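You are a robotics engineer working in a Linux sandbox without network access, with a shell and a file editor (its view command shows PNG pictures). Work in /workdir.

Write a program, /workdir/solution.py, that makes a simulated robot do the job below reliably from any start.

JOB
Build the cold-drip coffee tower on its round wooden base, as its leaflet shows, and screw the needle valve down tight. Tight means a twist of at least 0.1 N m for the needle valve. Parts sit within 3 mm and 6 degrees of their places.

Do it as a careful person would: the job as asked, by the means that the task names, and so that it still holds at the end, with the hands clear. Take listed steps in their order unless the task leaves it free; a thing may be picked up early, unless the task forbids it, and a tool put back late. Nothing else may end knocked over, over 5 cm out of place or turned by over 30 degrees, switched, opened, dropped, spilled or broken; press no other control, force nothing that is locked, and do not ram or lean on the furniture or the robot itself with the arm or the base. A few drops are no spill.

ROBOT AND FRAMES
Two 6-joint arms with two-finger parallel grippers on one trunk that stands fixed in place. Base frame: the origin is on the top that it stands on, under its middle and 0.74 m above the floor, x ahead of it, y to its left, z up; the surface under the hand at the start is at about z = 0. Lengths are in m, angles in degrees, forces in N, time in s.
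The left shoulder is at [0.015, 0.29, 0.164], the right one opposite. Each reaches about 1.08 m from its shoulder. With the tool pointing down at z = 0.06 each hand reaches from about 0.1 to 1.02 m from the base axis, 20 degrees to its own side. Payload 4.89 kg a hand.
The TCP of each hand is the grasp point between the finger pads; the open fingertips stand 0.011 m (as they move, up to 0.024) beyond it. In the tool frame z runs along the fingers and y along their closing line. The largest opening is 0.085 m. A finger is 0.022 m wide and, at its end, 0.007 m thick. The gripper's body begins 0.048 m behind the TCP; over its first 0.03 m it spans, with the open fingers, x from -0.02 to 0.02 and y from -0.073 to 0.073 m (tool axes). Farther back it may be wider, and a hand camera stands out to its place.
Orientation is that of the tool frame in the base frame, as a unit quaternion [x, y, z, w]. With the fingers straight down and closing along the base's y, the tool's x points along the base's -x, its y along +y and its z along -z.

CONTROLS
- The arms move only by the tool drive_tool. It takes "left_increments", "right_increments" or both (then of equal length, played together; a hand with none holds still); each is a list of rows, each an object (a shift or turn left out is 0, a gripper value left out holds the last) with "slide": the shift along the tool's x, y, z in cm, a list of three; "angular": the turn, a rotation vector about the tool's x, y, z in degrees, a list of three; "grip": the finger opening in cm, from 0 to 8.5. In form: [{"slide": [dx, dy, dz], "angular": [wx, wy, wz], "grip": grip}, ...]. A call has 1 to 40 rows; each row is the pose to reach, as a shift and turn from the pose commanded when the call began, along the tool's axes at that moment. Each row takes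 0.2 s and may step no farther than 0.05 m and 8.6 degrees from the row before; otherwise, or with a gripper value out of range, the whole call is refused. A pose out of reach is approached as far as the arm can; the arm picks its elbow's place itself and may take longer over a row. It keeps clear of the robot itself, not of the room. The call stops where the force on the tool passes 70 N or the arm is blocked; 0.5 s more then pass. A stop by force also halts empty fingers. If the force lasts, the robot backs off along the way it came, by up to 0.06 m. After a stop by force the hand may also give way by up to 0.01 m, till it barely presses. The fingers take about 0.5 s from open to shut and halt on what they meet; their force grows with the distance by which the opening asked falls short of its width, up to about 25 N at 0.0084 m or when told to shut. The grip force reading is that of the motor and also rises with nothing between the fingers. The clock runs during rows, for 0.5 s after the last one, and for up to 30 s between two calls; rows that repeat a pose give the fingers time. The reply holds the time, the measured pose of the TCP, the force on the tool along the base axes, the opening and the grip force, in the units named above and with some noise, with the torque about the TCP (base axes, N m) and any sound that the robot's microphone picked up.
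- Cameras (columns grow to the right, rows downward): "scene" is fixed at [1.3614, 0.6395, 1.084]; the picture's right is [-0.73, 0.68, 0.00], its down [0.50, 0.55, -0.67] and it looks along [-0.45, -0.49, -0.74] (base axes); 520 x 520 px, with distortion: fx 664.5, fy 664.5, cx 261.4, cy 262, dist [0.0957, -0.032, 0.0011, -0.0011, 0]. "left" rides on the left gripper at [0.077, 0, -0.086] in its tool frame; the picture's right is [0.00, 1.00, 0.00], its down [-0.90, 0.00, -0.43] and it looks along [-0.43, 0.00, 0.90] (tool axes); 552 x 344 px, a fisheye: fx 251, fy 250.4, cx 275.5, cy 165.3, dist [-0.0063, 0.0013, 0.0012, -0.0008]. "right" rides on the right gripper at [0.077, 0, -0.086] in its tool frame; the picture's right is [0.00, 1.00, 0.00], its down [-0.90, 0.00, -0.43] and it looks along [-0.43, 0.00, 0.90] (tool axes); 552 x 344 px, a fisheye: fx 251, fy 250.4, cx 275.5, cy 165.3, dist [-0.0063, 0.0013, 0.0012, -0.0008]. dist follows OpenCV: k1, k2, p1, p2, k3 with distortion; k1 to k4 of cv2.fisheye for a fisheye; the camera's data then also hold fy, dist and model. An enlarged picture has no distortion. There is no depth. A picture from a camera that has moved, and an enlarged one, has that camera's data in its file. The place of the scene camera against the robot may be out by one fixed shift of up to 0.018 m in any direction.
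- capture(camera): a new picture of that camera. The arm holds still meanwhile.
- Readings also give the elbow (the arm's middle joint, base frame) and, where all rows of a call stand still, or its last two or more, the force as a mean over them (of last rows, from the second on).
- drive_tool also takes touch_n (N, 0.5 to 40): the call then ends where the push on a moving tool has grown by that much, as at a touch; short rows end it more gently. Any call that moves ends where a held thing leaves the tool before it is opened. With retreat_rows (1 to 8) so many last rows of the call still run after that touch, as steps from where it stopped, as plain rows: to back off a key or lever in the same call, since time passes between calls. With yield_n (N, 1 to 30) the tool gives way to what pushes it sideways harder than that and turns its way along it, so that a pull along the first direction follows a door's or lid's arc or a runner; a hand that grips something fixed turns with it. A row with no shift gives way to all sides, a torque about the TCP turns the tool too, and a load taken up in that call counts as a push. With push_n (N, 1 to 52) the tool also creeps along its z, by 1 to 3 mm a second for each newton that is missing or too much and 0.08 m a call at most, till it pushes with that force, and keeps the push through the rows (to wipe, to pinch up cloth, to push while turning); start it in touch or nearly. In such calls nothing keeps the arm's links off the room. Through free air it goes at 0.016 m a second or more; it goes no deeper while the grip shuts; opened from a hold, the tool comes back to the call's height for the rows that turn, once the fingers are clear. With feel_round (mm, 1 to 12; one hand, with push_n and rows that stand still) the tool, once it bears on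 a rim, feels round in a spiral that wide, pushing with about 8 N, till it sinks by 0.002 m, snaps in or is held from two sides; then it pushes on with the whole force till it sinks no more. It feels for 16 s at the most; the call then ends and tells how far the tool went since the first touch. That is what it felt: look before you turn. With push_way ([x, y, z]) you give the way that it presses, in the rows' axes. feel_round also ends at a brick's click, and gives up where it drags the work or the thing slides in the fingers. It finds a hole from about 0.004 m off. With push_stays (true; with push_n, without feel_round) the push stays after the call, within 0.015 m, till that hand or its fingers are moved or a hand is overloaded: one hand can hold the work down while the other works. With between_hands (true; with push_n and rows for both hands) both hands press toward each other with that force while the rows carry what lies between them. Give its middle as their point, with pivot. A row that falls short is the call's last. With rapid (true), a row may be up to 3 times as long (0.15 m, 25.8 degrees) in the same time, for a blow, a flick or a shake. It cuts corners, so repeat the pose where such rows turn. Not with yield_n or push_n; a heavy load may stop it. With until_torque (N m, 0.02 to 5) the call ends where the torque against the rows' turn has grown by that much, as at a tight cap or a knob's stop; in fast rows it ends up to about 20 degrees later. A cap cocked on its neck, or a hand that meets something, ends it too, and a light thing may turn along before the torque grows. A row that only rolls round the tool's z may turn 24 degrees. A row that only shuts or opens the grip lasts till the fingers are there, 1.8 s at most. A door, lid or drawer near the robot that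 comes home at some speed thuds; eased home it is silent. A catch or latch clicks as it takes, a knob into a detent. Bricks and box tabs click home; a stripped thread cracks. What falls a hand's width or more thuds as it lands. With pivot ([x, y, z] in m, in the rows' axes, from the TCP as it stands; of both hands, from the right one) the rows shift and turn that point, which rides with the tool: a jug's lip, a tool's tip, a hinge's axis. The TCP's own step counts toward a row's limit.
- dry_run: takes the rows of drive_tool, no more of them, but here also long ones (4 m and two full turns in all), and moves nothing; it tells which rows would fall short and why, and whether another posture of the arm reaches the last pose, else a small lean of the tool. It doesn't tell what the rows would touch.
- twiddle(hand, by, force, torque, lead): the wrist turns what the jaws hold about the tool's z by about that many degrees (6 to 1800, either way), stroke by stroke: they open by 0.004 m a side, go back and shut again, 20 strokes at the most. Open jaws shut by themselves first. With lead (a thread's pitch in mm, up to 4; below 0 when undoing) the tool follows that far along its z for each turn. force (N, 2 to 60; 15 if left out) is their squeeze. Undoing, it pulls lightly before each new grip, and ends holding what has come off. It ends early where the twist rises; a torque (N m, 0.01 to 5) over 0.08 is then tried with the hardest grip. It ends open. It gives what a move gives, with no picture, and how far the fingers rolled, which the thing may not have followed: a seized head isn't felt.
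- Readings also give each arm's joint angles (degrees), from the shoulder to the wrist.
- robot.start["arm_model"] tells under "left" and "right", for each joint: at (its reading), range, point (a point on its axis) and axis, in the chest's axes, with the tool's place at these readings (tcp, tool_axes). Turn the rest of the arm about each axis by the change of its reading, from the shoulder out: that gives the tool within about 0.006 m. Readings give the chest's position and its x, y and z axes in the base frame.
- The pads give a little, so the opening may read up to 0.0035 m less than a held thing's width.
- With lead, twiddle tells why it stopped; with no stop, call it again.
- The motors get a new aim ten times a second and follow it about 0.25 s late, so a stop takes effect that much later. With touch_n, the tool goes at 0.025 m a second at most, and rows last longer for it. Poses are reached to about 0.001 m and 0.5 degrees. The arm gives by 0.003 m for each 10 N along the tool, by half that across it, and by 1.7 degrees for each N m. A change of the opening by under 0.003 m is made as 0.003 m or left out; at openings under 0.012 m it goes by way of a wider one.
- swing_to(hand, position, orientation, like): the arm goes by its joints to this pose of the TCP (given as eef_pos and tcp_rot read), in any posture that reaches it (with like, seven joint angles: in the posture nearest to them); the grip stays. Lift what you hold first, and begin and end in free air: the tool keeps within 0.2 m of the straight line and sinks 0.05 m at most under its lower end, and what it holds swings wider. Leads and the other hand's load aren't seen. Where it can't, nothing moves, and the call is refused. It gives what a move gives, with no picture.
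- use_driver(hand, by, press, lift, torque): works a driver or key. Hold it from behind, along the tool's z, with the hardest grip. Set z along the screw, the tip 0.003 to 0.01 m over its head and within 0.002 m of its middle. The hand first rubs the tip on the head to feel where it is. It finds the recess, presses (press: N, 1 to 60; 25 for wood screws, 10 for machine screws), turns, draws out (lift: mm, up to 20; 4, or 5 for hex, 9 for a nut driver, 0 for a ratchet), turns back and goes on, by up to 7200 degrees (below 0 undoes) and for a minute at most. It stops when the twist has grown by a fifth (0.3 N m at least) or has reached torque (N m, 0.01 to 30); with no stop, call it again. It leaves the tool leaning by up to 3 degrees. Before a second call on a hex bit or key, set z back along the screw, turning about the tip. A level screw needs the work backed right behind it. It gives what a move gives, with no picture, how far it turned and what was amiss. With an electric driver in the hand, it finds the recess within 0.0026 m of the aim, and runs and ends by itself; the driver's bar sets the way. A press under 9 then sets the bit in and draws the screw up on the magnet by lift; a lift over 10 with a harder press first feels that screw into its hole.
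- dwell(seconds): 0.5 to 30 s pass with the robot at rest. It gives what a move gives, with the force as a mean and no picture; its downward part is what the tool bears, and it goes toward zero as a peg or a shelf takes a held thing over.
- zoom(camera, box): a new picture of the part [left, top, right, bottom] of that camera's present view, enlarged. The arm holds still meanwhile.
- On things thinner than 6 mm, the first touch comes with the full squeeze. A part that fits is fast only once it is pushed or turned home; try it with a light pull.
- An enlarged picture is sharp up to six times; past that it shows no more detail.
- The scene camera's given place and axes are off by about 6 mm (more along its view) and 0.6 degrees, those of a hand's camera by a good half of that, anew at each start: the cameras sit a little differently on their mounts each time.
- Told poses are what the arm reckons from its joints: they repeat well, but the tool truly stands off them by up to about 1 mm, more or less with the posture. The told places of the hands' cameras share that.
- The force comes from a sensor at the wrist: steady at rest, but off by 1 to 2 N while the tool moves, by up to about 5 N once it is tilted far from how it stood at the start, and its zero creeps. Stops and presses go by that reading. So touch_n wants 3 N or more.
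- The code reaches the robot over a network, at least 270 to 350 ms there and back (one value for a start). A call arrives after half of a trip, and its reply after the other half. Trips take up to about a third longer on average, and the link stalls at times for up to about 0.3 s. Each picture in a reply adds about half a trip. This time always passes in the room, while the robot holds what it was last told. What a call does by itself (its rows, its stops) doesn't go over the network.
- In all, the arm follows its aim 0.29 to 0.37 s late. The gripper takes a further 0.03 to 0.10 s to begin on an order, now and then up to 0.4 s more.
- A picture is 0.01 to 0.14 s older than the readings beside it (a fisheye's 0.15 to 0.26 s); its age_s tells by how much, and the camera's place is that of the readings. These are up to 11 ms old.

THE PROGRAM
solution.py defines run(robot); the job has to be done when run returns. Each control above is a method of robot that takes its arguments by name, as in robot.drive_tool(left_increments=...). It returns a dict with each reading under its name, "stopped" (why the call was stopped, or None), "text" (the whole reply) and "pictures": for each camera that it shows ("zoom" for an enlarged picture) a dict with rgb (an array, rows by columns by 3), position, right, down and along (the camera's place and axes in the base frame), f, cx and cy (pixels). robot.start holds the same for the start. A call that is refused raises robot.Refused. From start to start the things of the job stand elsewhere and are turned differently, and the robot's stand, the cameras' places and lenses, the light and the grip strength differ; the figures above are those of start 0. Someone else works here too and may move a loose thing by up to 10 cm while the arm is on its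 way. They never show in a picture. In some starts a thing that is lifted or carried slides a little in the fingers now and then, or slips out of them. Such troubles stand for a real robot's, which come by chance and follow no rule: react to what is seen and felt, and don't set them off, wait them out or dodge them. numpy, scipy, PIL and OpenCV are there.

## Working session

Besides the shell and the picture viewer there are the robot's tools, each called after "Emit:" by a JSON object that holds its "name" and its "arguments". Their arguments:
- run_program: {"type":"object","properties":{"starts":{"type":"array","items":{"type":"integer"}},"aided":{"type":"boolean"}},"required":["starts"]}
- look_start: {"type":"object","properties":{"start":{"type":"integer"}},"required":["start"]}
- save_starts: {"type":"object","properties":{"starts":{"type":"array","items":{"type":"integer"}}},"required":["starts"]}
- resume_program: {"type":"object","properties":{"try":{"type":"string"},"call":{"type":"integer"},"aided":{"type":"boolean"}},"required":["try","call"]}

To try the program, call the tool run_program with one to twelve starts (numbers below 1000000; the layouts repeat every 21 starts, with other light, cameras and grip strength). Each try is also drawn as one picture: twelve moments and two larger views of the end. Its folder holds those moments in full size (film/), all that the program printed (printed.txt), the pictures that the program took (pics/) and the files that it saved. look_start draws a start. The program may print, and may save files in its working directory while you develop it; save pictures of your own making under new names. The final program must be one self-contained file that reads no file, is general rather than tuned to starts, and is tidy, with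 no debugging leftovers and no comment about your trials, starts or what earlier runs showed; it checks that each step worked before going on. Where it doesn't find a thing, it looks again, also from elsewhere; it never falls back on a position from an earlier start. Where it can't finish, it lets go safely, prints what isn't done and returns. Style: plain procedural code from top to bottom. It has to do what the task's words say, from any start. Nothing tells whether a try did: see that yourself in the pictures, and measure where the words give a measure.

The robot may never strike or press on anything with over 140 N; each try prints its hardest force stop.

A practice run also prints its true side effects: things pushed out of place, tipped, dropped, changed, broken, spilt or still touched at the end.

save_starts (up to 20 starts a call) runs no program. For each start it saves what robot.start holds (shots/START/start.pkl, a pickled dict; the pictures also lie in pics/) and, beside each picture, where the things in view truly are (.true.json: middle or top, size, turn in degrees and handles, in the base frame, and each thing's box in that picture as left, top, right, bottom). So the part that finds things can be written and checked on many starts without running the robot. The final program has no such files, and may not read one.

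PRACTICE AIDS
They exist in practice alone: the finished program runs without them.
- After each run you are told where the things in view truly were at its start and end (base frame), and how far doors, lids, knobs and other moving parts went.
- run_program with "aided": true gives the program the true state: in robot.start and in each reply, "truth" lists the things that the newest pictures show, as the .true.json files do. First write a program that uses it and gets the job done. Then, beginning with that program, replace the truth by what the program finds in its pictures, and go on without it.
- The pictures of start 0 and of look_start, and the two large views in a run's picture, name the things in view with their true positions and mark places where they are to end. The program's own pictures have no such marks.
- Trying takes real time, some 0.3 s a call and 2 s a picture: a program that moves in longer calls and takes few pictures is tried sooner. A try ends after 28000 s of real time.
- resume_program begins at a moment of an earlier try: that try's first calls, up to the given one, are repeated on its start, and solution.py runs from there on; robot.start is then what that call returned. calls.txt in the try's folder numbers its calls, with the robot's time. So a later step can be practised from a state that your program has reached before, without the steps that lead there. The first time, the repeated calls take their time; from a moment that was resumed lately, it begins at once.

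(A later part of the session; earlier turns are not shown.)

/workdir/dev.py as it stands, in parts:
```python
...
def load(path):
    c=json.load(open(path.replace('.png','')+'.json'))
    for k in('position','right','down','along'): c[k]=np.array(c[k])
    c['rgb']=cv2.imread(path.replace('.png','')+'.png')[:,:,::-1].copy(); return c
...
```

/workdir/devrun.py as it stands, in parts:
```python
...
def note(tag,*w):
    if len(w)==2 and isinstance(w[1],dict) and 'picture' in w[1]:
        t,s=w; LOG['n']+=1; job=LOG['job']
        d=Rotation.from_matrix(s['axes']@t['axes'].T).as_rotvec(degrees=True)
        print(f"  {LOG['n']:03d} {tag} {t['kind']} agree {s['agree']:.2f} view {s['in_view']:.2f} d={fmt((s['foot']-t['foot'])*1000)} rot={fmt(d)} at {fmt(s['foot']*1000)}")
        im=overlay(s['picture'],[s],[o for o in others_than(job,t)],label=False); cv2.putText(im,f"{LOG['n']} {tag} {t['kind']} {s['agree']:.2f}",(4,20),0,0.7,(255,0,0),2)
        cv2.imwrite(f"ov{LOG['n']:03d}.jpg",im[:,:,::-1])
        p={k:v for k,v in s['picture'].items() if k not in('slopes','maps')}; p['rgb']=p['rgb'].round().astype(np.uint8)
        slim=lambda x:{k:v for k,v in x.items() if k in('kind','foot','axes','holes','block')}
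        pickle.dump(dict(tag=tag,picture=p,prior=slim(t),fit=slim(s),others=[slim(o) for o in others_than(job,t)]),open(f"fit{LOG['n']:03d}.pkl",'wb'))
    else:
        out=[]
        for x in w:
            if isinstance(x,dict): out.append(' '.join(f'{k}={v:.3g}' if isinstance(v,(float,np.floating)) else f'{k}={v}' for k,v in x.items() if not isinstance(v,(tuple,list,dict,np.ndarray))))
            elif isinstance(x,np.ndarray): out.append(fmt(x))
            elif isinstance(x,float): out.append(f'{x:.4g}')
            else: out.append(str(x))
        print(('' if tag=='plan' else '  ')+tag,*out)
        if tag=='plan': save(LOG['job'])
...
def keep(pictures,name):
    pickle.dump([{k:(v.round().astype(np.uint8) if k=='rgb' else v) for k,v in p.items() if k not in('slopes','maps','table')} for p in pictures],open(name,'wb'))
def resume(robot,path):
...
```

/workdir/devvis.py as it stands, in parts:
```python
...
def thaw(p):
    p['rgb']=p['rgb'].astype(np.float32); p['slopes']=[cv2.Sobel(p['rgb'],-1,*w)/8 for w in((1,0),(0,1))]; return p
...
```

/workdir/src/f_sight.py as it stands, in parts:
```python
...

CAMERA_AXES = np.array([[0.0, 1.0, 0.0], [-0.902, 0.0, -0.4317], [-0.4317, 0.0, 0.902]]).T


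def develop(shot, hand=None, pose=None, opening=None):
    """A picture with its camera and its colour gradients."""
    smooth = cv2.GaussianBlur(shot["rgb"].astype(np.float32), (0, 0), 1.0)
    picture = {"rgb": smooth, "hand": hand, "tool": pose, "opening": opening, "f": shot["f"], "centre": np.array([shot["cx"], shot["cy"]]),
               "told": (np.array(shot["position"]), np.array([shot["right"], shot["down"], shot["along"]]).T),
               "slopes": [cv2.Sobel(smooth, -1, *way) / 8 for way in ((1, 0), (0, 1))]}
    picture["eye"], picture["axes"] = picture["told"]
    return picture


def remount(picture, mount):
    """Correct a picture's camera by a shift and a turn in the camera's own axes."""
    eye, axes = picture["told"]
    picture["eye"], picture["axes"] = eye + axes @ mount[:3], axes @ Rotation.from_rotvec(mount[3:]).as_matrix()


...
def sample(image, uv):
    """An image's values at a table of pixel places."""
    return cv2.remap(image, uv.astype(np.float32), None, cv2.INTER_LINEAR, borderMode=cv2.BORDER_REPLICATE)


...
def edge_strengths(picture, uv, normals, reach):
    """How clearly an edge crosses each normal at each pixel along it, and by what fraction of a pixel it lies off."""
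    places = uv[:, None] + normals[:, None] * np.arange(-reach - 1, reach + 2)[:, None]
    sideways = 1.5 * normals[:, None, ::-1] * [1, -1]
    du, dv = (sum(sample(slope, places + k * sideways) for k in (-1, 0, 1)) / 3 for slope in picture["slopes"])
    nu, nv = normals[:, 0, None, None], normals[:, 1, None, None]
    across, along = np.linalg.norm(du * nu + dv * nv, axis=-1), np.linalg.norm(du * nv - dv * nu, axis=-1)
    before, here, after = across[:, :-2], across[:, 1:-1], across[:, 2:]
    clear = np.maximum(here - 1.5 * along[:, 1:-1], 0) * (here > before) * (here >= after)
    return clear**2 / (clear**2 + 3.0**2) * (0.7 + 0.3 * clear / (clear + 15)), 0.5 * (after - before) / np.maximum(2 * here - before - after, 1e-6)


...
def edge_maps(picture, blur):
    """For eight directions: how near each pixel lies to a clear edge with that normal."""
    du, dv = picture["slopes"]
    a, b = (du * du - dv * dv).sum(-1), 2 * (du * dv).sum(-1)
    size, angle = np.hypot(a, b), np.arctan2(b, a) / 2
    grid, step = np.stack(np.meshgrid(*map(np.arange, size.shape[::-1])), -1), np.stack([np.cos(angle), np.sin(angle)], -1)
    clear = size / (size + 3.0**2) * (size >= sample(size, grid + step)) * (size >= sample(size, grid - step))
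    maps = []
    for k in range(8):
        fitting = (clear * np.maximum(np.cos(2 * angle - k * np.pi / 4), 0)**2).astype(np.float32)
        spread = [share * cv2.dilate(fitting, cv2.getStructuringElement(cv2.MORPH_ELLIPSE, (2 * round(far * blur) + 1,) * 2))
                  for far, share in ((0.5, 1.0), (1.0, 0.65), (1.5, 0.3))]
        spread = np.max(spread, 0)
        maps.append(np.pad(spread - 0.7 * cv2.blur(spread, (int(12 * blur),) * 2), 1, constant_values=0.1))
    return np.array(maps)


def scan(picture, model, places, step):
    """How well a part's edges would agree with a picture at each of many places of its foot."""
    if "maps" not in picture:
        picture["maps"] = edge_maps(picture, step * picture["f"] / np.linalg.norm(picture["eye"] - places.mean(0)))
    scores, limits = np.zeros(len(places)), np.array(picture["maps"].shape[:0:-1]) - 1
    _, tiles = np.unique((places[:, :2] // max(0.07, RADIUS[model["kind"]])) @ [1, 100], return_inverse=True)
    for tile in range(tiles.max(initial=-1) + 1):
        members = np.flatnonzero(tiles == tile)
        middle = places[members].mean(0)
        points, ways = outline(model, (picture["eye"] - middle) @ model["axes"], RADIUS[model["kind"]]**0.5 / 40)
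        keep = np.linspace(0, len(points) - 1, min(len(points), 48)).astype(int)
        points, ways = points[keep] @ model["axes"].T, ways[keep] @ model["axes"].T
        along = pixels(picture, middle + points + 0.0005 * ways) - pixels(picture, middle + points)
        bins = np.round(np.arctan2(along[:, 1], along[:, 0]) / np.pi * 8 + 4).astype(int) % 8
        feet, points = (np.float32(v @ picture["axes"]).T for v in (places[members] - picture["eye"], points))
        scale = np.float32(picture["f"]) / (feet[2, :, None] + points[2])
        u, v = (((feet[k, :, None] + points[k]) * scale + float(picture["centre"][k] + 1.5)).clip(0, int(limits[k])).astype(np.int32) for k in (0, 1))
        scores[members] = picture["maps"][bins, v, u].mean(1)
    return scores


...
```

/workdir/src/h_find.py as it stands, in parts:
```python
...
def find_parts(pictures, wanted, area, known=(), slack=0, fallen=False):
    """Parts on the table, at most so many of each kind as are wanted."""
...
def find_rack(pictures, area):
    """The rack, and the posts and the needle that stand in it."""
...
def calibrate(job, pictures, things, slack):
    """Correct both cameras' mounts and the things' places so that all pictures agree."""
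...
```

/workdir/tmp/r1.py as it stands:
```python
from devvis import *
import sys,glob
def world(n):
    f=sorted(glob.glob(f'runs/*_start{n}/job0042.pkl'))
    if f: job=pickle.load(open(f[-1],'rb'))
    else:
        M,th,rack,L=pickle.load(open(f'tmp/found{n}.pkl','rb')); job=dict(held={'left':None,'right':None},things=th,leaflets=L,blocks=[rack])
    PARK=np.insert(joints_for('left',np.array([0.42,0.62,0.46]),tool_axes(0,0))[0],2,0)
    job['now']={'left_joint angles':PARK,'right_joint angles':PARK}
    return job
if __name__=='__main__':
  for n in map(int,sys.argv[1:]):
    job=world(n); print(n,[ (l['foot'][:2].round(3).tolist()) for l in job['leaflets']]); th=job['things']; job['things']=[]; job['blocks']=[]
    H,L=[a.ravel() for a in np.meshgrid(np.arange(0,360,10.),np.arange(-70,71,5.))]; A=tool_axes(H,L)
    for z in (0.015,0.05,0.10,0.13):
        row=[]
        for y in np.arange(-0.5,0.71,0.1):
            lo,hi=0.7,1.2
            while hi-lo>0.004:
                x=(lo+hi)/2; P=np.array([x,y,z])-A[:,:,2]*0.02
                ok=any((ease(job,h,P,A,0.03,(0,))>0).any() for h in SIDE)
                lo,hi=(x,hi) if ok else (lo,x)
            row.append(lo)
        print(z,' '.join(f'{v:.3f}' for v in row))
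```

Emit:
{"name": "run_program", "arguments": {"starts": [2,7,10,12,13,15,16,17,18], "aided": true}}

```text
start 2: the simulator could not run this start; take another

start 7: the program ran to its end; ended at 86 s after 46 calls; force stops 0; side effects: none; picture: runs/018_start7/film.png
truly, at the start (base frame, m): tower base middle [0.82, -0.01, 0.01], turned 90.0 degrees; tower post middle [0.737, -0.193, 0.07], turned 89.0 degrees; tower post middle [0.689, -0.318, 0.07], turned 89.0 degrees; tower post middle [0.69, -0.276, 0.07], turned 89.0 degrees; tower post middle [0.69, -0.234, 0.07], turned 89.0 degrees; tower post middle [0.691, -0.192, 0.07], turned 89.0 degrees; tower post middle [0.691, -0.15, 0.07], turned 89.0 degrees; brass finial middle [0.67, -0.408, 0.013], turned -67.0 degrees; brass finial middle [0.909, -0.216, 0.013], turned -43.0 degrees; brass finial middle [0.708, -0.059, 0.013], turned 163.0 degrees; tower ring middle [0.916, 0.301, 0.01], turned -134.0 degrees; tower ring middle [0.724, 0.34, 0.01], turned 3.0 degrees; small carafe middle [0.736, 0.161, 0.036], turned -63.0 degrees; drip funnel middle [0.974, 0.154, 0.009], turned -15.0 degrees; amber coffee chamber middle [0.942, 0.05, 0.033], turned 161.0 degrees; stemmed filter middle [0.709, 0.048, 0.027], turned 29.0 degrees
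truly, at the end (base frame, m): tower base middle [0.82, -0.01, 0.01], turned 90.0 degrees; tower post middle [0.737, -0.193, 0.07], turned 89.0 degrees; tower post middle [0.689, -0.318, 0.07], turned 89.0 degrees; tower post middle [0.69, -0.276, 0.07], turned 89.0 degrees; tower post middle [0.69, -0.234, 0.07], turned 89.0 degrees; tower post middle [0.691, -0.192, 0.07], turned 89.0 degrees; tower post middle [0.691, -0.15, 0.07], turned 89.0 degrees; brass finial middle [0.67, -0.408, 0.013], turned -67.0 degrees; brass finial middle [0.909, -0.216, 0.013], turned -43.0 degrees; brass finial middle [0.708, -0.059, 0.013], turned 163.0 degrees; tower ring middle [0.916, 0.301, 0.01], turned -134.0 degrees; tower ring middle [0.724, 0.34, 0.01], turned 3.0 degrees; small carafe middle [0.736, 0.161, 0.036], turned -63.0 degrees; drip funnel middle [0.974, 0.154, 0.009], turned -15.0 degrees; amber coffee chamber middle [0.942, 0.05, 0.033], turned 161.0 degrees; stemmed filter middle [0.709, 0.048, 0.027], turned 29.0 degrees
20 things 4 leaflets

start 10: the program did not end by itself; ended at 81 s after 46 calls; force stops 0; side effects: none; picture: runs/018_start10/film.png
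truly, at the start (base frame, m): tower base middle [0.873, 0.155, 0.01], turned -160.0 degrees; tower post middle [0.733, 0.007, 0.07], turned 90.0 degrees; tower post middle [0.687, -0.119, 0.07], turned 90.0 degrees; tower post middle [0.687, -0.077, 0.07], turned 90.0 degrees; tower post middle [0.687, -0.035, 0.07], turned 90.0 degrees; tower post middle [0.687, 0.007, 0.07], turned 90.0 degrees; tower post middle [0.687, 0.049, 0.07], turned 90.0 degrees; brass finial middle [0.776, -0.02, 0.013], turned -172.0 degrees; brass finial middle [0.845, -0.156, 0.013], turned -14.0 degrees; brass finial middle [0.838, -0.192, 0.013], turned 74.0 degrees; tower ring middle [0.914, 0.581, 0.01], turned -52.0 degrees; tower ring middle [0.697, 0.479, 0.01], turned 93.0 degrees; small carafe middle [0.763, 0.319, 0.036], turned 79.0 degrees; drip funnel middle [0.949, 0.41, 0.009], turned 31.0 degrees; amber coffee chamber middle [0.862, 0.3, 0.033], turned -54.0 degrees; stemmed filter middle [0.692, 0.231, 0.027], turned -100.0 degrees
truly, at the end (base frame, m): tower base middle [0.873, 0.155, 0.01], turned -160.0 degrees; tower post middle [0.733, 0.007, 0.07], turned 90.0 degrees; tower post middle [0.687, -0.119, 0.07], turned 90.0 degrees; tower post middle [0.687, -0.077, 0.07], turned 90.0 degrees; tower post middle [0.687, -0.035, 0.07], turned 90.0 degrees; tower post middle [0.687, 0.007, 0.07], turned 90.0 degrees; tower post middle [0.687, 0.049, 0.07], turned 90.0 degrees; brass finial middle [0.776, -0.02, 0.013], turned -172.0 degrees; brass finial middle [0.845, -0.156, 0.013], turned -14.0 degrees; brass finial middle [0.838, -0.192, 0.013], turned 74.0 degrees; tower ring middle [0.914, 0.581, 0.01], turned -52.0 degrees; tower ring middle [0.697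, 0.479, 0.01], turned 93.0 degrees; small carafe middle [0.763, 0.319, 0.036], turned 79.0 degrees; drip funnel middle [0.949, 0.41, 0.009], turned 31.0 degrees; amber coffee chamber middle [0.862, 0.3, 0.033], turned -54.0 degrees; stemmed filter middle [0.692, 0.231, 0.027], turned -100.0 degrees

start 12: the program ran to its end; ended at 125 s after 46 calls; force stops 0; side effects: none; picture: runs/018_start12/film.png
truly, at the start (base frame, m): tower base middle [0.821, 0.004, 0.01], turned 102.0 degrees; tower post middle [0.749, -0.174, 0.07], turned 88.0 degrees; tower post middle [0.699, -0.299, 0.07], turned 88.0 degrees; tower post middle [0.7, -0.257, 0.07], turned 88.0 degrees; tower post middle [0.702, -0.215, 0.07], turned 88.0 degrees; tower post middle [0.703, -0.173, 0.07], turned 88.0 degrees; tower post middle [0.704, -0.131, 0.07], turned 88.0 degrees; brass finial middle [0.912, -0.345, 0.013], turned -70.0 degrees; brass finial middle [0.865, -0.312, 0.013], turned 126.0 degrees; brass finial middle [0.8, -0.399, 0.013], turned 86.0 degrees; tower ring middle [0.916, 0.252, 0.01], turned 84.0 degrees; tower ring middle [0.745, 0.399, 0.01], turned -78.0 degrees; small carafe middle [0.712, 0.199, 0.036], turned -117.0 degrees; drip funnel middle [0.966, 0.056, 0.009], turned -81.0 degrees; amber coffee chamber middle [0.983, -0.075, 0.033], turned 141.0 degrees; stemmed filter middle [0.942, -0.193, 0.027], turned -123.0 degrees
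truly, at the end (base frame, m): tower base middle [0.821, 0.004, 0.01], turned 102.0 degrees; tower post middle [0.749, -0.174, 0.07], turned 88.0 degrees; tower post middle [0.699, -0.299, 0.07], turned 88.0 degrees; tower post middle [0.7, -0.257, 0.07], turned 88.0 degrees; tower post middle [0.702, -0.215, 0.07], turned 88.0 degrees; tower post middle [0.703, -0.173, 0.07], turned 88.0 degrees; tower post middle [0.704, -0.131, 0.07], turned 88.0 degrees; brass finial middle [0.912, -0.345, 0.013], turned -70.0 degrees; brass finial middle [0.865, -0.312, 0.013], turned 126.0 degrees; brass finial middle [0.8, -0.399, 0.013], turned 86.0 degrees; tower ring middle [0.916, 0.252, 0.01], turned 84.0 degrees; tower ring middle [0.745, 0.399, 0.01], turned -78.0 degrees; small carafe middle [0.712, 0.199, 0.036], turned -117.0 degrees; drip funnel middle [0.966, 0.056, 0.009], turned -81.0 degrees; amber coffee chamber middle [0.983, -0.075, 0.033], turned 141.0 degrees; stemmed filter middle [0.942, -0.193, 0.027], turned -123.0 degrees
20 things 4 leaflets

start 13: the program ran to its end; ended at 92 s after 46 calls; force stops 0; side effects: none; picture: runs/018_start13/film.png
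truly, at the start (base frame, m): tower base middle [0.814, 0.042, 0.01], turned 86.0 degrees; tower post middle [0.751, -0.135, 0.07], turned 91.0 degrees; tower post middle [0.708, -0.262, 0.07], turned 91.0 degrees; tower post middle [0.707, -0.22, 0.07], turned 91.0 degrees; tower post middle [0.706, -0.178, 0.07], turned 91.0 degrees; tower post middle [0.705, -0.136, 0.07], turned 91.0 degrees; tower post middle [0.704, -0.094, 0.07], turned 91.0 degrees; brass finial middle [0.932, -0.213, 0.013], turned 0.0 degrees; brass finial middle [0.992, -0.153, 0.013], turned 20.0 degrees; brass finial middle [0.943, -0.046, 0.013], turned 17.0 degrees; tower ring middle [0.905, 0.361, 0.01], turned 74.0 degrees; tower ring middle [0.717, 0.328, 0.01], turned 93.0 degrees; small carafe middle [0.875, -0.118, 0.036], turned 84.0 degrees; drip funnel middle [0.817, 0.194, 0.009], turned 23.0 degrees; amber coffee chamber middle [0.663, 0.12, 0.033], turned 123.0 degrees; stemmed filter middle [0.984, -0.302, 0.027], turned -121.0 degrees
truly, at the end (base frame, m): tower base middle [0.814, 0.042, 0.01], turned 86.0 degrees; tower post middle [0.751, -0.135, 0.07], turned 91.0 degrees; tower post middle [0.708, -0.262, 0.07], turned 91.0 degrees; tower post middle [0.707, -0.22, 0.07], turned 91.0 degrees; tower post middle [0.706, -0.178, 0.07], turned 91.0 degrees; tower post middle [0.705, -0.136, 0.07], turned 91.0 degrees; tower post middle [0.704, -0.094, 0.07], turned 91.0 degrees; brass finial middle [0.932, -0.213, 0.013], turned 0.0 degrees; brass finial middle [0.992, -0.153, 0.013], turned 20.0 degrees; brass finial middle [0.943, -0.046, 0.013], turned 17.0 degrees; tower ring middle [0.905, 0.361, 0.01], turned 74.0 degrees; tower ring middle [0.717,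 0.328, 0.01], turned 93.0 degrees; small carafe middle [0.875, -0.118, 0.036], turned 84.0 degrees; drip funnel middle [0.817, 0.194, 0.009], turned 23.0 degrees; amber coffee chamber middle [0.663, 0.12, 0.033], turned 123.0 degrees; stemmed filter middle [0.984, -0.302, 0.027], turned -121.0 degrees
20 things 4 leaflets

start 15: the program ran to its end; ended at 93 s after 46 calls; force stops 0; side effects: none; picture: runs/018_start15/film.png
truly, at the start (base frame, m): tower base middle [0.794, 0.226, 0.01], turned -100.0 degrees; tower post middle [0.783, 0.057, 0.07], turned 90.0 degrees; tower post middle [0.737, -0.069, 0.07], turned 90.0 degrees; tower post middle [0.737, -0.027, 0.07], turned 90.0 degrees; tower post middle [0.737, 0.015, 0.07], turned 90.0 degrees; tower post middle [0.737, 0.057, 0.07], turned 90.0 degrees; tower post middle [0.737, 0.099, 0.07], turned 90.0 degrees; brass finial middle [0.825, -0.024, 0.013], turned -68.0 degrees; brass finial middle [0.739, -0.163, 0.013], turned -170.0 degrees; brass finial middle [0.953, 0.086, 0.013], turned -20.0 degrees; tower ring middle [0.96, 0.5, 0.01], turned -168.0 degrees; tower ring middle [0.784, 0.538, 0.01], turned 89.0 degrees; small carafe middle [0.792, 0.4, 0.036], turned 111.0 degrees; drip funnel middle [0.901, 0.359, 0.009], turned 102.0 degrees; amber coffee chamber middle [1.019, 0.257, 0.033], turned 166.0 degrees; stemmed filter middle [1.018, 0.124, 0.027], turned 166.0 degrees
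truly, at the end (base frame, m): tower base middle [0.794, 0.226, 0.01], turned -100.0 degrees; tower post middle [0.783, 0.057, 0.07], turned 90.0 degrees; tower post middle [0.737, -0.069, 0.07], turned 90.0 degrees; tower post middle [0.737, -0.027, 0.07], turned 90.0 degrees; tower post middle [0.737, 0.015, 0.07], turned 90.0 degrees; tower post middle [0.737, 0.057, 0.07], turned 90.0 degrees; tower post middle [0.737, 0.099, 0.07], turned 90.0 degrees; brass finial middle [0.825, -0.024, 0.013], turned -68.0 degrees; brass finial middle [0.739, -0.163, 0.013], turned -170.0 degrees; brass finial middle [0.953, 0.086, 0.013], turned -20.0 degrees; tower ring middle [0.96, 0.5, 0.01], turned -168.0 degrees; tower ring middle [0.784, 0.538, 0.01], turned 89.0 degrees; small carafe middle [0.792, 0.4, 0.036], turned 111.0 degrees; drip funnel middle [0.901, 0.359, 0.009], turned 102.0 degrees; amber coffee chamber middle [1.019, 0.257, 0.033], turned 166.0 degrees; stemmed filter middle [1.018, 0.124, 0.027], turned 166.0 degrees
20 things 5 leaflets

start 16: the program ran to its end; ended at 89 s after 46 calls; force stops 0; side effects: none; picture: runs/018_start16/film.png
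truly, at the start (base frame, m): tower base middle [0.87, 0.14, 0.01], turned 90.0 degrees; tower post middle [0.783, -0.043, 0.07], turned 90.0 degrees; tower post middle [0.737, -0.169, 0.07], turned 90.0 degrees; tower post middle [0.737, -0.127, 0.07], turned 90.0 degrees; tower post middle [0.737, -0.085, 0.07], turned 90.0 degrees; tower post middle [0.737, -0.043, 0.07], turned 90.0 degrees; tower post middle [0.737, -0.001, 0.07], turned 90.0 degrees; brass finial middle [0.827, -0.006, 0.013], turned 56.0 degrees; brass finial middle [0.841, -0.095, 0.013], turned -106.0 degrees; brass finial middle [0.913, -0.115, 0.013], turned 15.0 degrees; tower ring middle [0.952, 0.497, 0.01], turned -100.0 degrees; tower ring middle [0.779, 0.489, 0.01], turned 3.0 degrees; small carafe middle [0.858, 0.353, 0.036], turned -98.0 degrees; drip funnel middle [0.985, 0.272, 0.009], turned 5.0 degrees; amber coffee chamber middle [0.899, 0.264, 0.033], turned -3.0 degrees; stemmed filter middle [0.751, 0.15, 0.027], turned 10.0 degrees
truly, at the end (base frame, m): tower base middle [0.87, 0.14, 0.01], turned 90.0 degrees; tower post middle [0.783, -0.043, 0.07], turned 90.0 degrees; tower post middle [0.737, -0.169, 0.07], turned 90.0 degrees; tower post middle [0.737, -0.127, 0.07], turned 90.0 degrees; tower post middle [0.737, -0.085, 0.07], turned 90.0 degrees; tower post middle [0.737, -0.043, 0.07], turned 90.0 degrees; tower post middle [0.737, -0.001, 0.07], turned 90.0 degrees; brass finial middle [0.827, -0.006, 0.013], turned 56.0 degrees; brass finial middle [0.841, -0.095, 0.013], turned -106.0 degrees; brass finial middle [0.913, -0.115, 0.013], turned 15.0 degrees; tower ring middle [0.952, 0.497, 0.01], turned -100.0 degrees; tower ring middle [0.779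, 0.489, 0.01], turned 3.0 degrees; small carafe middle [0.858, 0.353, 0.036], turned -98.0 degrees; drip funnel middle [0.985, 0.272, 0.009], turned 5.0 degrees; amber coffee chamber middle [0.899, 0.264, 0.033], turned -3.0 degrees; stemmed filter middle [0.751, 0.15, 0.027], turned 10.0 degrees
20 things 4 leaflets

start 17: the program did not end by itself; ended at 79 s after 46 calls; force stops 0; side effects: none; picture: runs/018_start17/film.png
truly, at the start (base frame, m): tower base middle [0.821, -0.009, 0.01], turned 87.0 degrees; tower post middle [0.733, -0.193, 0.07], turned 90.0 degrees; tower post middle [0.687, -0.319, 0.07], turned 90.0 degrees; tower post middle [0.687, -0.277, 0.07], turned 90.0 degrees; tower post middle [0.687, -0.235, 0.07], turned 90.0 degrees; tower post middle [0.687, -0.193, 0.07], turned 90.0 degrees; tower post middle [0.687, -0.151, 0.07], turned 90.0 degrees; brass finial middle [0.785, -0.262, 0.013], turned 3.0 degrees; brass finial middle [0.715, -0.1, 0.013], turned 41.0 degrees; brass finial middle [0.792, -0.347, 0.013], turned 53.0 degrees; tower ring middle [0.901, 0.274, 0.01], turned -110.0 degrees; tower ring middle [0.698, 0.288, 0.01], turned 97.0 degrees; small carafe middle [0.684, 0.091, 0.036], turned -14.0 degrees; drip funnel middle [0.935, 0.136, 0.009], turned 70.0 degrees; amber coffee chamber middle [0.955, 0.048, 0.033], turned -6.0 degrees; stemmed filter middle [0.986, -0.022, 0.027], turned -166.0 degrees
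truly, at the end (base frame, m): tower base middle [0.821, -0.009, 0.01], turned 87.0 degrees; tower post middle [0.733, -0.193, 0.07], turned 90.0 degrees; tower post middle [0.687, -0.319, 0.07], turned 90.0 degrees; tower post middle [0.687, -0.277, 0.07], turned 90.0 degrees; tower post middle [0.687, -0.235, 0.07], turned 90.0 degrees; tower post middle [0.687, -0.193, 0.07], turned 90.0 degrees; tower post middle [0.687, -0.151, 0.07], turned 90.0 degrees; brass finial middle [0.785, -0.262, 0.013], turned 3.0 degrees; brass finial middle [0.715, -0.1, 0.013], turned 41.0 degrees; brass finial middle [0.792, -0.347, 0.013], turned 53.0 degrees; tower ring middle [0.901, 0.274, 0.01], turned -110.0 degrees; tower ring middle [0.698, 0.288, 0.01], turned 97.0 degrees; small carafe middle [0.684, 0.091, 0.036], turned -14.0 degrees; drip funnel middle [0.935, 0.136, 0.009], turned 70.0 degrees; amber coffee chamber middle [0.955, 0.048, 0.033], turned -6.0 degrees; stemmed filter middle [0.986, -0.022, 0.027], turned -166.0 degrees

start 18: the simulator could not run this start; take another
```

```bash
cd /workdir; free -m; cat /sys/fs/cgroup/memory.max /sys/fs/cgroup/memory.peak /sys/fs/cgroup/memory.events 2>/dev/null; df -h /workdir | tail -1; for n in 10 17 2 18; do echo == $n; ls runs/018_start$n; cat runs/018_start$n/printed.txt runs/018_start$n/log.txt 2>/dev/null | tail -5; done
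```

```text
               total        used        free      shared  buff/cache   available
Mem:            3984         356        3478          13         369        3628
Swap:              0           0           0
/dev/vda        252G  3.0G   79G   4% /
== 10
calls.txt
film
film.png
log.txt
pics
printed.txt
solution.py
truth.pkl
== 17
calls.txt
film
film.png
log.txt
pics
printed.txt
solution.py
truth.pkl
== 2
log.txt
pics
printed.txt
solution.py
truth.pkl
== 18
log.txt
pics
printed.txt
solution.py
truth.pkl
```

```bash
cd /workdir; dmesg 2>/dev/null | tail -5; cat tmp/v7.py | head -30; cat devvis.py; cat > tmp/m1.py <<'E'
from devvis import *
import resource
low=pickle.load(open('runs/018_start7/low.pkl','rb')); print(len(low),low[0]['rgb'].shape,[p['rgb'].shape[:2] for p in low[:6]], resource.getrusage(0).ru_maxrss/1e3)
E
./py tmp/m1.py
```

```text
from devvis import *
import sys; AG={}
for n in map(int,sys.argv[1:]):
    P,T=data2(n); S=[p for p in P if p['tag']=='survey']; job=dict(blocks=[],mount={h:np.zeros(6) for h in SIDE}); t0=time.time(); tt=[]
    th=find_parts(S,{k:COUNTS[k] for k in('base','ring','funnel','filter','lid','chamber')},WORK_AREA,slack=2); tt.append(time.time()-t0); n1=len(th)
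    for sl in(5,1.5): calibrate(job,S,th,sl)
    tt.append(time.time()-t0)
    rack,held=find_rack(S,WORK_AREA); job['blocks']=[rack]; tt.append(time.time()-t0)
    th=held+find_parts(S,{k:c for k,c in COUNTS.items() if k!='finial'},WORK_AREA,held); th+=find_parts(S,{'finial':3},WORK_AREA,th,fallen=True); print([(x['axes'][:,2].round(2)) for x in th[-3:] if x['axes'][2,2]<0.9]); tt.append(time.time()-t0)
    calibrate(job,S,th,1.0); tt.append(time.time()-t0)
    for p in P: remount(p,job['mount'][p['hand']])
    L=find_leaflets([p for p in P if p['tag']=='high']); tt.append(time.time()-t0)
    E=[]
    for t in T:
        c=[x for x in th if x['kind']==t['kind']]; d=min([(middle_of(x)-t['foot'])[:2]*1000 for x in c],key=np.linalg.norm) if c else [99,99]
        if np.linalg.norm(d)>3: print('   off',t['kind'],np.round(d,1))
        else: E.append(d)
    print(n,n1,len(th),'mean',np.mean(E,0).round(2),'sd',np.std(E,0).round(2),np.round(tt),[(x['kind'],x['foot'][:2].round(3).tolist()) for x in th if x['kind'] in('sieve','lid','vessel')])
    for l in [] and sorted(L,key=lambda l:l['foot'][1]): print('    L',l['foot'][:2].round(3),round(np.degrees(np.arctan2(l['axes'][1,0],l['axes'][0,0])),1),round(l['score'][0],2),end='')
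    pickle.dump((job['mount'],th,rack,L),open(f'tmp/found{n}.pkl','wb'))
    for x in th:
        AG.setdefault(x['kind'],[]).extend([f['agree'] for f in fit_all(S,x,loose(1),[o for o in th+[rack] if o is not x])])
print({k:np.percentile(v,[0,10,50]).round(2).tolist() for k,v in AG.items()})
from devjob import *
def mont(ims,cols,out='/workdir/tmp/m.png',s=1.0):
    ims=[cv2.resize(i,None,fx=s,fy=s,interpolation=cv2.INTER_AREA) if s!=1 else i for i in ims]
    H=max(i.shape[0] for i in ims); W=max(i.shape[1] for i in ims); cols=min(cols,len(ims))
    rows=-(-len(ims)//cols); M=np.zeros((rows*H,cols*W,3),np.uint8)
    for k,i in enumerate(ims): M[k//cols*H:k//cols*H+i.shape[0],k%cols*W:k%cols*W+i.shape[1]]=i
    cv2.imwrite(out,M[:,:,::-1])
def dataset(n,run='009',tags=('survey','calib')):
    P=pickle.load(open(f'/workdir/runs/{run}_start{n}/pics.pkl','rb')); out=[]
    for c in P:
        if c['tag'] not in tags: continue
        h=c['camera']; hand=h if h in SIDE else None
        p=develop(c,hand,tcp(c,h) if hand else None,c['now'][h+'_grip_width'] if hand else None); p['tag']=c['tag']; p['raw']=c['rgb']; out.append(p)
    return out,truth_things(pickle.load(open(f'/workdir/runs/{run}_start{n}/truth.pkl','rb')))
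def overlay(p,things,others=(),k=1,crop=None,label=True):
    im=np.ascontiguousarray(p.get('raw',p['rgb']).astype(np.uint8)); im=cv2.resize(im,None,fx=k,fy=k,interpolation=cv2.INTER_CUBIC) if k!=1 else im.copy()
    for t in things:
        own,uv,n,_=seen_edges(p,t,[o for o in others if np.linalg.norm(o['foot']-t['foot'])>0.008])
        if not len(uv): continue
        s,_=edge_strengths(p,uv,n,1)
        for (u,v),g in zip((uv+0.5)*k-0.5,s.max(1)): cv2.circle(im,(int(u*16),int(v*16)),14,(0,255,0) if g>0.4 else (255,0,255),-1,cv2.LINE_AA,4)
        if label: cv2.putText(im,f"{t['kind'][:4]} {t.get('agree',0):.2f}",tuple(((uv.min(0))*k).astype(int)+[0,0]),0,0.5,(255,0,0),1,cv2.LINE_AA)
    if crop is not None:
        u,v=(pixels(p,crop[0])*k).astype(int); r=int(crop[1]); im=np.pad(im,((r,r),(r,r),(0,0)))[max(v,0):max(v,0)+2*r,max(u,0):max(u,0)+2*r]
    return im
def thaw(p):
    p['rgb']=p['rgb'].astype(np.float32); p['slopes']=[cv2.Sobel(p['rgb'],-1,*w)/8 for w in((1,0),(0,1))]; return p
def data2(n,run='010'):
    P=[thaw(p) for p in pickle.load(open(f'/workdir/runs/{run}_start{n}/pics.pkl','rb'))]; TR=pickle.load(open(f'/workdir/runs/{run}_start{n}/truth.pkl','rb'))
    return P,truth_things(TR)
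24 (552, 552, 3) [(552, 552), (552, 552), (552, 552), (552, 552), (552, 552), (552, 552)] 122.34
```

```bash
cd /workdir; python3 - <<'E'
import re
p='src/f_sight.py'; s=open(p).read()
s=s.replace('''picture = {"rgb": smooth, "hand"''','''picture = {"rgb": np.uint8(smooth + 0.5), "hand"''')
s=s.replace('''"slopes": [cv2.Sobel(smooth, -1, *way) / 8 for way in ((1, 0), (0, 1))]}''','''"slopes": [np.int16(cv2.Sobel(smooth, -1, *way) * SLOPE_UNITS / 8) for way in ((1, 0), (0, 1))]}''')
s=s.replace('''[-0.4317, 0.0, 0.902]]).T
''','''[-0.4317, 0.0, 0.902]]).T
SLOPE_UNITS = 64
''',1)
s=s.replace('''return cv2.remap(image, uv.astype(np.float32), None, cv2.INTER_LINEAR, borderMode=cv2.BORDER_REPLICATE)''','''return np.float32(cv2.remap(image, uv.astype(np.float32), None, cv2.INTER_LINEAR, borderMode=cv2.BORDER_REPLICATE))''')
s=s.replace('''for k in (-1, 0, 1)) / 3 for slope''','''for k in (-1, 0, 1)) / (3 * SLOPE_UNITS) for slope''')
s=s.replace('''    du, dv = picture["slopes"]
''','''    du, dv = np.float32(picture["slopes"]) / SLOPE_UNITS
''')
s=s.replace('''    return np.array(maps)''','''    return np.int8(np.round(100 * np.array(maps)))''')
s=s.replace('''picture["maps"][bins, v, u].mean(1)''','''picture["maps"][bins, v, u].mean(1) / 100''')
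s=s.replace('how near each pixel lies to a clear edge with that normal."""','how near each pixel lies to a clear edge with that normal, in hundredths."""')
open(p,'w').write(s)
p='devvis.py'; s=open(p).read()
s=s.replace('''p['rgb']=p['rgb'].astype(np.float32); p['slopes']=[cv2.Sobel(p['rgb'],-1,*w)/8 for w in((1,0),(0,1))]''','''p['slopes']=[np.int16(cv2.Sobel(np.float32(p['rgb']),-1,*w)*8) for w in((1,0),(0,1))]; p['rgb']=np.uint8(p['rgb'])''')
open(p,'w').write(s)
p='devrun.py'; s=open(p).read()
s=s.replace("p['rgb']=p['rgb'].round().astype(np.uint8)","pass").replace("(v.round().astype(np.uint8) if k=='rgb' else v)","v")
open(p,'w').write(s)
E
cat > tmp/m1.py <<'E'
from devvis import *
import resource,sys
S=[thaw(p) for p in pickle.load(open('runs/018_start7/low.pkl','rb'))]; job=dict(blocks=[],mount={h:np.zeros(6) for h in SIDE}); t0=time.time()
for p in S: remount(p,np.zeros(6))
M=lambda t: print(t,round(time.time()-t0,1),resource.getrusage(0).ru_maxrss//1000)
M('load')
th=find_parts(S,{k:COUNTS[k] for k in('base','ring','funnel','filter','lid','chamber')},WORK_AREA,slack=2); M(len(th))
for sl in(5,1.5): calibrate(job,S,th,sl)
M('cal')
rack,held=find_rack(S,WORK_AREA); job['blocks']=[rack]; M('rack')
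th=held+find_parts(S,{k:c for k,c in COUNTS.items() if k!='finial'},WORK_AREA,held); M(len(th)); th+=find_parts(S,{'finial':3},WORK_AREA,th,fallen=True); M(len(th))
calibrate(job,S,th,1.0); M('cal')
E
./py tmp/m1.py
```

```text
load 0.0 214
7 5.8 343
cal 7.7 343
rack 8.3 343
17 15.3 343
20 20.8 356
cal 24.1 356
```

Emit:
{"name": "run_program", "arguments": {"starts": [2,10,17,18], "aided": true}}

```text
start 2: the program ran to its end; ended at 82 s after 46 calls; force stops 0; side effects: none; picture: runs/019_start2/film.png
truly, at the start (base frame, m): tower base middle [0.826, -0.033, 0.01], turned 89.0 degrees; tower post middle [0.733, -0.193, 0.07], turned 90.0 degrees; tower post middle [0.687, -0.319, 0.07], turned 90.0 degrees; tower post middle [0.687, -0.277, 0.07], turned 90.0 degrees; tower post middle [0.687, -0.235, 0.07], turned 90.0 degrees; tower post middle [0.687, -0.193, 0.07], turned 90.0 degrees; tower post middle [0.687, -0.151, 0.07], turned 90.0 degrees; brass finial middle [0.954, -0.31, 0.013], turned 90.0 degrees; brass finial middle [0.717, -0.025, 0.013], turned -33.0 degrees; brass finial middle [0.912, -0.147, 0.013], turned 102.0 degrees; tower ring middle [0.915, 0.307, 0.01], turned -94.0 degrees; tower ring middle [0.734, 0.327, 0.01], turned 89.0 degrees; small carafe middle [0.728, 0.16, 0.036], turned 86.0 degrees; drip funnel middle [0.952, 0.176, 0.009], turned -66.0 degrees; amber coffee chamber middle [0.858, 0.147, 0.033], turned 82.0 degrees; stemmed filter middle [0.854, -0.181, 0.027], turned -59.0 degrees
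truly, at the end (base frame, m): tower base middle [0.826, -0.033, 0.01], turned 89.0 degrees; tower post middle [0.733, -0.193, 0.07], turned 90.0 degrees; tower post middle [0.687, -0.319, 0.07], turned 90.0 degrees; tower post middle [0.687, -0.277, 0.07], turned 90.0 degrees; tower post middle [0.687, -0.235, 0.07], turned 90.0 degrees; tower post middle [0.687, -0.193, 0.07], turned 90.0 degrees; tower post middle [0.687, -0.151, 0.07], turned 90.0 degrees; brass finial middle [0.954, -0.31, 0.013], turned 90.0 degrees; brass finial middle [0.717, -0.025, 0.013], turned -33.0 degrees; brass finial middle [0.912, -0.147, 0.013], turned 102.0 degrees; tower ring middle [0.915, 0.307, 0.01], turned -94.0 degrees; tower ring middle [0.734, 0.327, 0.01], turned 89.0 degrees; small carafe middle [0.728, 0.16, 0.036], turned 86.0 degrees; drip funnel middle [0.952, 0.176, 0.009], turned -66.0 degrees; amber coffee chamber middle [0.858, 0.147, 0.033], turned 82.0 degrees; stemmed filter middle [0.854, -0.181, 0.027], turned -59.0 degrees
20 things 4 leaflets

start 10: the program ran to its end; ended at 81 s after 46 calls; force stops 0; side effects: none; picture: runs/019_start10/film.png
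truly, at the start (base frame, m): tower base middle [0.873, 0.155, 0.01], turned -160.0 degrees; tower post middle [0.733, 0.007, 0.07], turned 90.0 degrees; tower post middle [0.687, -0.119, 0.07], turned 90.0 degrees; tower post middle [0.687, -0.077, 0.07], turned 90.0 degrees; tower post middle [0.687, -0.035, 0.07], turned 90.0 degrees; tower post middle [0.687, 0.007, 0.07], turned 90.0 degrees; tower post middle [0.687, 0.049, 0.07], turned 90.0 degrees; brass finial middle [0.776, -0.02, 0.013], turned -172.0 degrees; brass finial middle [0.845, -0.156, 0.013], turned -14.0 degrees; brass finial middle [0.838, -0.192, 0.013], turned 74.0 degrees; tower ring middle [0.914, 0.581, 0.01], turned -52.0 degrees; tower ring middle [0.697, 0.479, 0.01], turned 93.0 degrees; small carafe middle [0.763, 0.319, 0.036], turned 79.0 degrees; drip funnel middle [0.949, 0.41, 0.009], turned 31.0 degrees; amber coffee chamber middle [0.862, 0.3, 0.033], turned -54.0 degrees; stemmed filter middle [0.692, 0.231, 0.027], turned -100.0 degrees
truly, at the end (base frame, m): tower base middle [0.873, 0.155, 0.01], turned -160.0 degrees; tower post middle [0.733, 0.007, 0.07], turned 90.0 degrees; tower post middle [0.687, -0.119, 0.07], turned 90.0 degrees; tower post middle [0.687, -0.077, 0.07], turned 90.0 degrees; tower post middle [0.687, -0.035, 0.07], turned 90.0 degrees; tower post middle [0.687, 0.007, 0.07], turned 90.0 degrees; tower post middle [0.687, 0.049, 0.07], turned 90.0 degrees; brass finial middle [0.776, -0.02, 0.013], turned -172.0 degrees; brass finial middle [0.845, -0.156, 0.013], turned -14.0 degrees; brass finial middle [0.838, -0.192, 0.013], turned 74.0 degrees; tower ring middle [0.914, 0.581, 0.01], turned -52.0 degrees; tower ring middle [0.697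, 0.479, 0.01], turned 93.0 degrees; small carafe middle [0.763, 0.319, 0.036], turned 79.0 degrees; drip funnel middle [0.949, 0.41, 0.009], turned 31.0 degrees; amber coffee chamber middle [0.862, 0.3, 0.033], turned -54.0 degrees; stemmed filter middle [0.692, 0.231, 0.027], turned -100.0 degrees
20 things 4 leaflets

start 17: the program ran to its end; ended at 79 s after 46 calls; force stops 0; side effects: none; picture: runs/019_start17/film.png
truly, at the start (base frame, m): tower base middle [0.821, -0.009, 0.01], turned 87.0 degrees; tower post middle [0.733, -0.193, 0.07], turned 90.0 degrees; tower post middle [0.687, -0.319, 0.07], turned 90.0 degrees; tower post middle [0.687, -0.277, 0.07], turned 90.0 degrees; tower post middle [0.687, -0.235, 0.07], turned 90.0 degrees; tower post middle [0.687, -0.193, 0.07], turned 90.0 degrees; tower post middle [0.687, -0.151, 0.07], turned 90.0 degrees; brass finial middle [0.785, -0.262, 0.013], turned 3.0 degrees; brass finial middle [0.715, -0.1, 0.013], turned 41.0 degrees; brass finial middle [0.792, -0.347, 0.013], turned 53.0 degrees; tower ring middle [0.901, 0.274, 0.01], turned -110.0 degrees; tower ring middle [0.698, 0.288, 0.01], turned 97.0 degrees; small carafe middle [0.684, 0.091, 0.036], turned -14.0 degrees; drip funnel middle [0.935, 0.136, 0.009], turned 70.0 degrees; amber coffee chamber middle [0.955, 0.048, 0.033], turned -6.0 degrees; stemmed filter middle [0.986, -0.022, 0.027], turned -166.0 degrees
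truly, at the end (base frame, m): tower base middle [0.821, -0.009, 0.01], turned 87.0 degrees; tower post middle [0.733, -0.193, 0.07], turned 90.0 degrees; tower post middle [0.687, -0.319, 0.07], turned 90.0 degrees; tower post middle [0.687, -0.277, 0.07], turned 90.0 degrees; tower post middle [0.687, -0.235, 0.07], turned 90.0 degrees; tower post middle [0.687, -0.193, 0.07], turned 90.0 degrees; tower post middle [0.687, -0.151, 0.07], turned 90.0 degrees; brass finial middle [0.785, -0.262, 0.013], turned 3.0 degrees; brass finial middle [0.715, -0.1, 0.013], turned 41.0 degrees; brass finial middle [0.792, -0.347, 0.013], turned 53.0 degrees; tower ring middle [0.901, 0.274, 0.01], turned -110.0 degrees; tower ring middle [0.698, 0.288, 0.01], turned 97.0 degrees; small carafe middle [0.684, 0.091, 0.036], turned -14.0 degrees; drip funnel middle [0.935, 0.136, 0.009], turned 70.0 degrees; amber coffee chamber middle [0.955, 0.048, 0.033], turned -6.0 degrees; stemmed filter middle [0.986, -0.022, 0.027], turned -166.0 degrees
20 things 4 leaflets

start 18: the program ran to its end; ended at 81 s after 46 calls; force stops 0; side effects: none; picture: runs/019_start18/film.png
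truly, at the start (base frame, m): tower base middle [0.87, 0.14, 0.01], turned 90.0 degrees; tower post middle [0.785, -0.041, 0.07], turned 87.0 degrees; tower post middle [0.733, -0.164, 0.07], turned 87.0 degrees; tower post middle [0.735, -0.122, 0.07], turned 87.0 degrees; tower post middle [0.737, -0.08, 0.07], turned 87.0 degrees; tower post middle [0.739, -0.038, 0.07], turned 87.0 degrees; tower post middle [0.741, 0.004, 0.07], turned 87.0 degrees; brass finial middle [0.839, -0.027, 0.013], turned 10.0 degrees; brass finial middle [0.859, -0.157, 0.013], turned -133.0 degrees; brass finial middle [0.771, 0.075, 0.013], turned -118.0 degrees; tower ring middle [1.005, 0.467, 0.01], turned -72.0 degrees; tower ring middle [0.804, 0.534, 0.01], turned 6.0 degrees; small carafe middle [0.771, 0.314, 0.036], turned 132.0 degrees; drip funnel middle [1.048, 0.125, 0.009], turned 3.0 degrees; amber coffee chamber middle [0.951, 0.286, 0.033], turned -37.0 degrees; stemmed filter middle [0.911, -0.043, 0.027], turned 86.0 degrees
truly, at the end (base frame, m): tower base middle [0.87, 0.14, 0.01], turned 90.0 degrees; tower post middle [0.785, -0.041, 0.07], turned 87.0 degrees; tower post middle [0.733, -0.164, 0.07], turned 87.0 degrees; tower post middle [0.735, -0.122, 0.07], turned 87.0 degrees; tower post middle [0.737, -0.08, 0.07], turned 87.0 degrees; tower post middle [0.739, -0.038, 0.07], turned 87.0 degrees; tower post middle [0.741, 0.004, 0.07], turned 87.0 degrees; brass finial middle [0.839, -0.027, 0.013], turned 10.0 degrees; brass finial middle [0.859, -0.157, 0.013], turned -133.0 degrees; brass finial middle [0.771, 0.075, 0.013], turned -118.0 degrees; tower ring middle [1.005, 0.467, 0.01], turned -72.0 degrees; tower ring middle [0.804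, 0.534, 0.01], turned 6.0 degrees; small carafe middle [0.771, 0.314, 0.036], turned 132.0 degrees; drip funnel middle [1.048, 0.125, 0.009], turned 3.0 degrees; amber coffee chamber middle [0.951, 0.286, 0.033], turned -37.0 degrees; stemmed filter middle [0.911, -0.043, 0.027], turned 86.0 degrees
20 things 4 leaflets
```

```bash
cd /workdir; cat tmp/p1.py; sed -i "s#f=sorted(glob.glob(f'runs/\*_start{n}/job0042.pkl'))#f=sorted(glob.glob(f'runs/*_start{n}/job004[26].pkl'))#" tmp/r1.py; cat > tmp/w1.py <<'E'
from r1 import *
W={}
for n in range(20):
    j=world(n); W[n]=j
    b=of(j,'base')[0]
    print(n,'base',b['foot'][:2].round(3),' '.join(f"{t['kind'][:3]}({t['foot'][0]:.2f},{t['foot'][1]:.2f})" for t in j['things'] if t['kind'] in('sieve','lid','vessel','needle')),'L',[l['foot'][:2].round(2).tolist() for l in sorted(j['leaflets'],key=lambda l:l['foot'][1])])
E
./py tmp/w1.py
```

```text
from devvis import *
import sys
PARK=joints_for('left',np.array([0.42,0.62,0.46]),tool_axes(0,0))[0]; PARK=np.insert(PARK,2,0)
def world(n):
    M,th,rack,L=pickle.load(open(f'tmp/found{n}.pkl','rb'))
    return dict(now={'left_joint angles':PARK,'right_joint angles':PARK},held={'left':None,'right':None},things=th,leaflets=L,blocks=[rack])
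if __name__=='__main__':
  for n in map(int,sys.argv[1:]):
    job=world(n); base=of(job,'base')[0]; t0=time.time(); out=[]; left=list(job['things'])
    for seat in seats_of(base):
        c=[t for t in left if t['kind']==seat['kind']]; P=[(plan_grasp(job,t,seat,seat['depth']),t) for t in c[:3]]
        pl,t=max(P,key=lambda x:x[0]['merit'] if x[0] else -1)
        if pl: out.append(f"{seat['kind'][:4]}:{pl['hand'][0]}{pl['lean']:.0f}{'s'*pl['shallow']}/{pl['taking']:.1f}/{pl['setting']:.1f}")
        else:
            a=plan_grasp(job,t); near=dict(t,foot=np.array([0.76+job['leaflets'][0]['foot'][0]*0,base['foot'][1]-0.0,0.3*0]))
            out.append(f"{seat['kind'].upper()}@{t['foot'][0]:.2f},{t['foot'][1]:.2f}"+('(grab ok)' if a else ''))
        left=[x for x in left if x is not t]; t.update(foot=seat['foot'],axes=seat['axes'])
    print(n,base['foot'][:2].round(2),round(time.time()-t0),' '.join(out),flush=True)
0 base [ 0.797 -0.026] nee(0.73,-0.15) lid(0.82,-0.34) ves(0.74,-0.44) sie(0.94,-0.21) L [[0.48, -0.77], [0.6, -0.3], [0.46, 0.16], [0.59, 0.66]]
1 base [0.864 0.205] nee(0.79,0.07) ves(1.05,0.18) lid(0.89,-0.04) sie(0.99,-0.01) L [[0.63, -0.88], [0.53, -0.52], [0.64, -0.05], [0.51, 0.41], [0.65, 0.9]]
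2 base [ 0.827 -0.034] nee(0.73,-0.15) ves(0.94,-0.23) sie(0.96,-0.02) lid(0.81,-0.40) L [[0.48, -0.77], [0.6, -0.3], [0.5, 0.19], [0.6, 0.66]]
3 base [ 0.82 -0.01] nee(0.73,-0.16) lid(0.95,-0.20) ves(0.95,0.02) sie(0.84,-0.24) L [[0.48, -0.77], [0.59, -0.3], [0.46, 0.15], [0.59, 0.65]]
4 base [0.827 0.024] nee(0.73,-0.10) ves(0.96,0.08) sie(0.91,-0.12) lid(0.95,-0.24) L [[0.49, -0.72], [0.6, -0.25], [0.48, 0.24], [0.59, 0.7]]
5 base [ 0.827 -0.012] nee(0.73,-0.15) lid(0.91,-0.23) ves(0.70,-0.02) sie(0.95,0.04) L [[0.48, -0.77], [0.6, -0.3], [0.48, 0.15], [0.6, 0.65]]
6 base [ 0.8   -0.033] nee(0.74,-0.19) sie(0.95,-0.08) ves(0.83,-0.16) lid(0.94,-0.38) L [[0.48, -0.77], [0.59, -0.3], [0.49, 0.16], [0.6, 0.65]]
7 base [ 0.82 -0.01] nee(0.73,-0.15) lid(0.82,-0.17) sie(0.96,-0.12) ves(0.93,-0.30) L [[0.49, -0.77], [0.6, -0.3], [0.47, 0.15], [0.6, 0.65]]
8 base [0.86  0.177] nee(0.72,0.04) ves(1.00,0.19) lid(0.83,0.03) sie(0.89,-0.08) L [[0.48, -0.57], [0.6, -0.1], [0.49, 0.37], [0.6, 0.85]]
9 base [0.761 0.189] nee(0.78,0.03) lid(0.98,0.17) sie(0.95,-0.08) ves(0.88,-0.18) L [[0.48, -0.57], [0.6, -0.1], [0.47, 0.34], [0.6, 0.85]]
10 base [0.873 0.154] nee(0.73,0.05) sie(0.96,-0.07) ves(0.85,-0.00) lid(0.86,-0.09) L [[0.49, -0.57], [0.6, -0.1], [0.46, 0.36], [0.6, 0.85]]
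11 base [0.962 0.013] nee(0.73,-0.14) sie(0.81,-0.35) lid(0.75,-0.06) ves(0.89,-0.33) L [[0.48, -0.77], [0.6, -0.3], [0.48, 0.18], [0.59, 0.65]]
12 base [0.821 0.004] nee(0.75,-0.13) sie(0.84,-0.21) lid(0.83,-0.37) ves(0.73,-0.44) L [[0.48, -0.77], [0.59, -0.3], [0.49, 0.15], [0.6, 0.65]]
13 base [0.814 0.042] nee(0.75,-0.09) sie(0.86,-0.32) ves(0.95,0.18) lid(0.86,-0.24) L [[0.48, -0.72], [0.6, -0.25], [0.46, 0.23], [0.59, 0.7]]
14 base [0.844 0.039] nee(0.74,-0.09) lid(0.84,-0.21) ves(0.83,-0.11) sie(0.95,-0.25) L [[0.48, -0.72], [0.59, -0.25], [0.48, 0.19], [0.59, 0.7]]
15 base [0.794 0.225] nee(0.78,0.10) ves(1.01,0.02) lid(0.91,-0.07) sie(0.92,0.24) L [[0.65, -0.94], [0.54, -0.52], [0.65, -0.05], [0.54, 0.41], [0.64, 0.9]]
16 base [0.871 0.141] nee(0.78,-0.00) sie(0.89,-0.29) lid(0.94,-0.15) ves(0.93,-0.01) L [[0.54, -0.62], [0.65, -0.15], [0.53, 0.32], [0.65, 0.8]]
17 base [ 0.82 -0.01] nee(0.73,-0.15) sie(0.85,-0.26) ves(0.84,-0.16) lid(0.93,-0.17) L [[0.49, -0.77], [0.59, -0.3], [0.46, 0.19], [0.59, 0.65]]
18 base [0.871 0.142] nee(0.79,0.00) lid(0.99,-0.02) sie(0.95,-0.21) ves(0.75,0.17) L [[0.54, -0.62], [0.65, -0.15], [0.54, 0.3], [0.64, 0.8]]
19 base [0.866 0.125] nee(0.78,-0.00) ves(0.86,-0.04) lid(0.79,-0.29) sie(1.02,-0.13) L [[0.53, -0.62], [0.64, -0.15], [0.53, 0.29], [0.65, 0.81]]
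```

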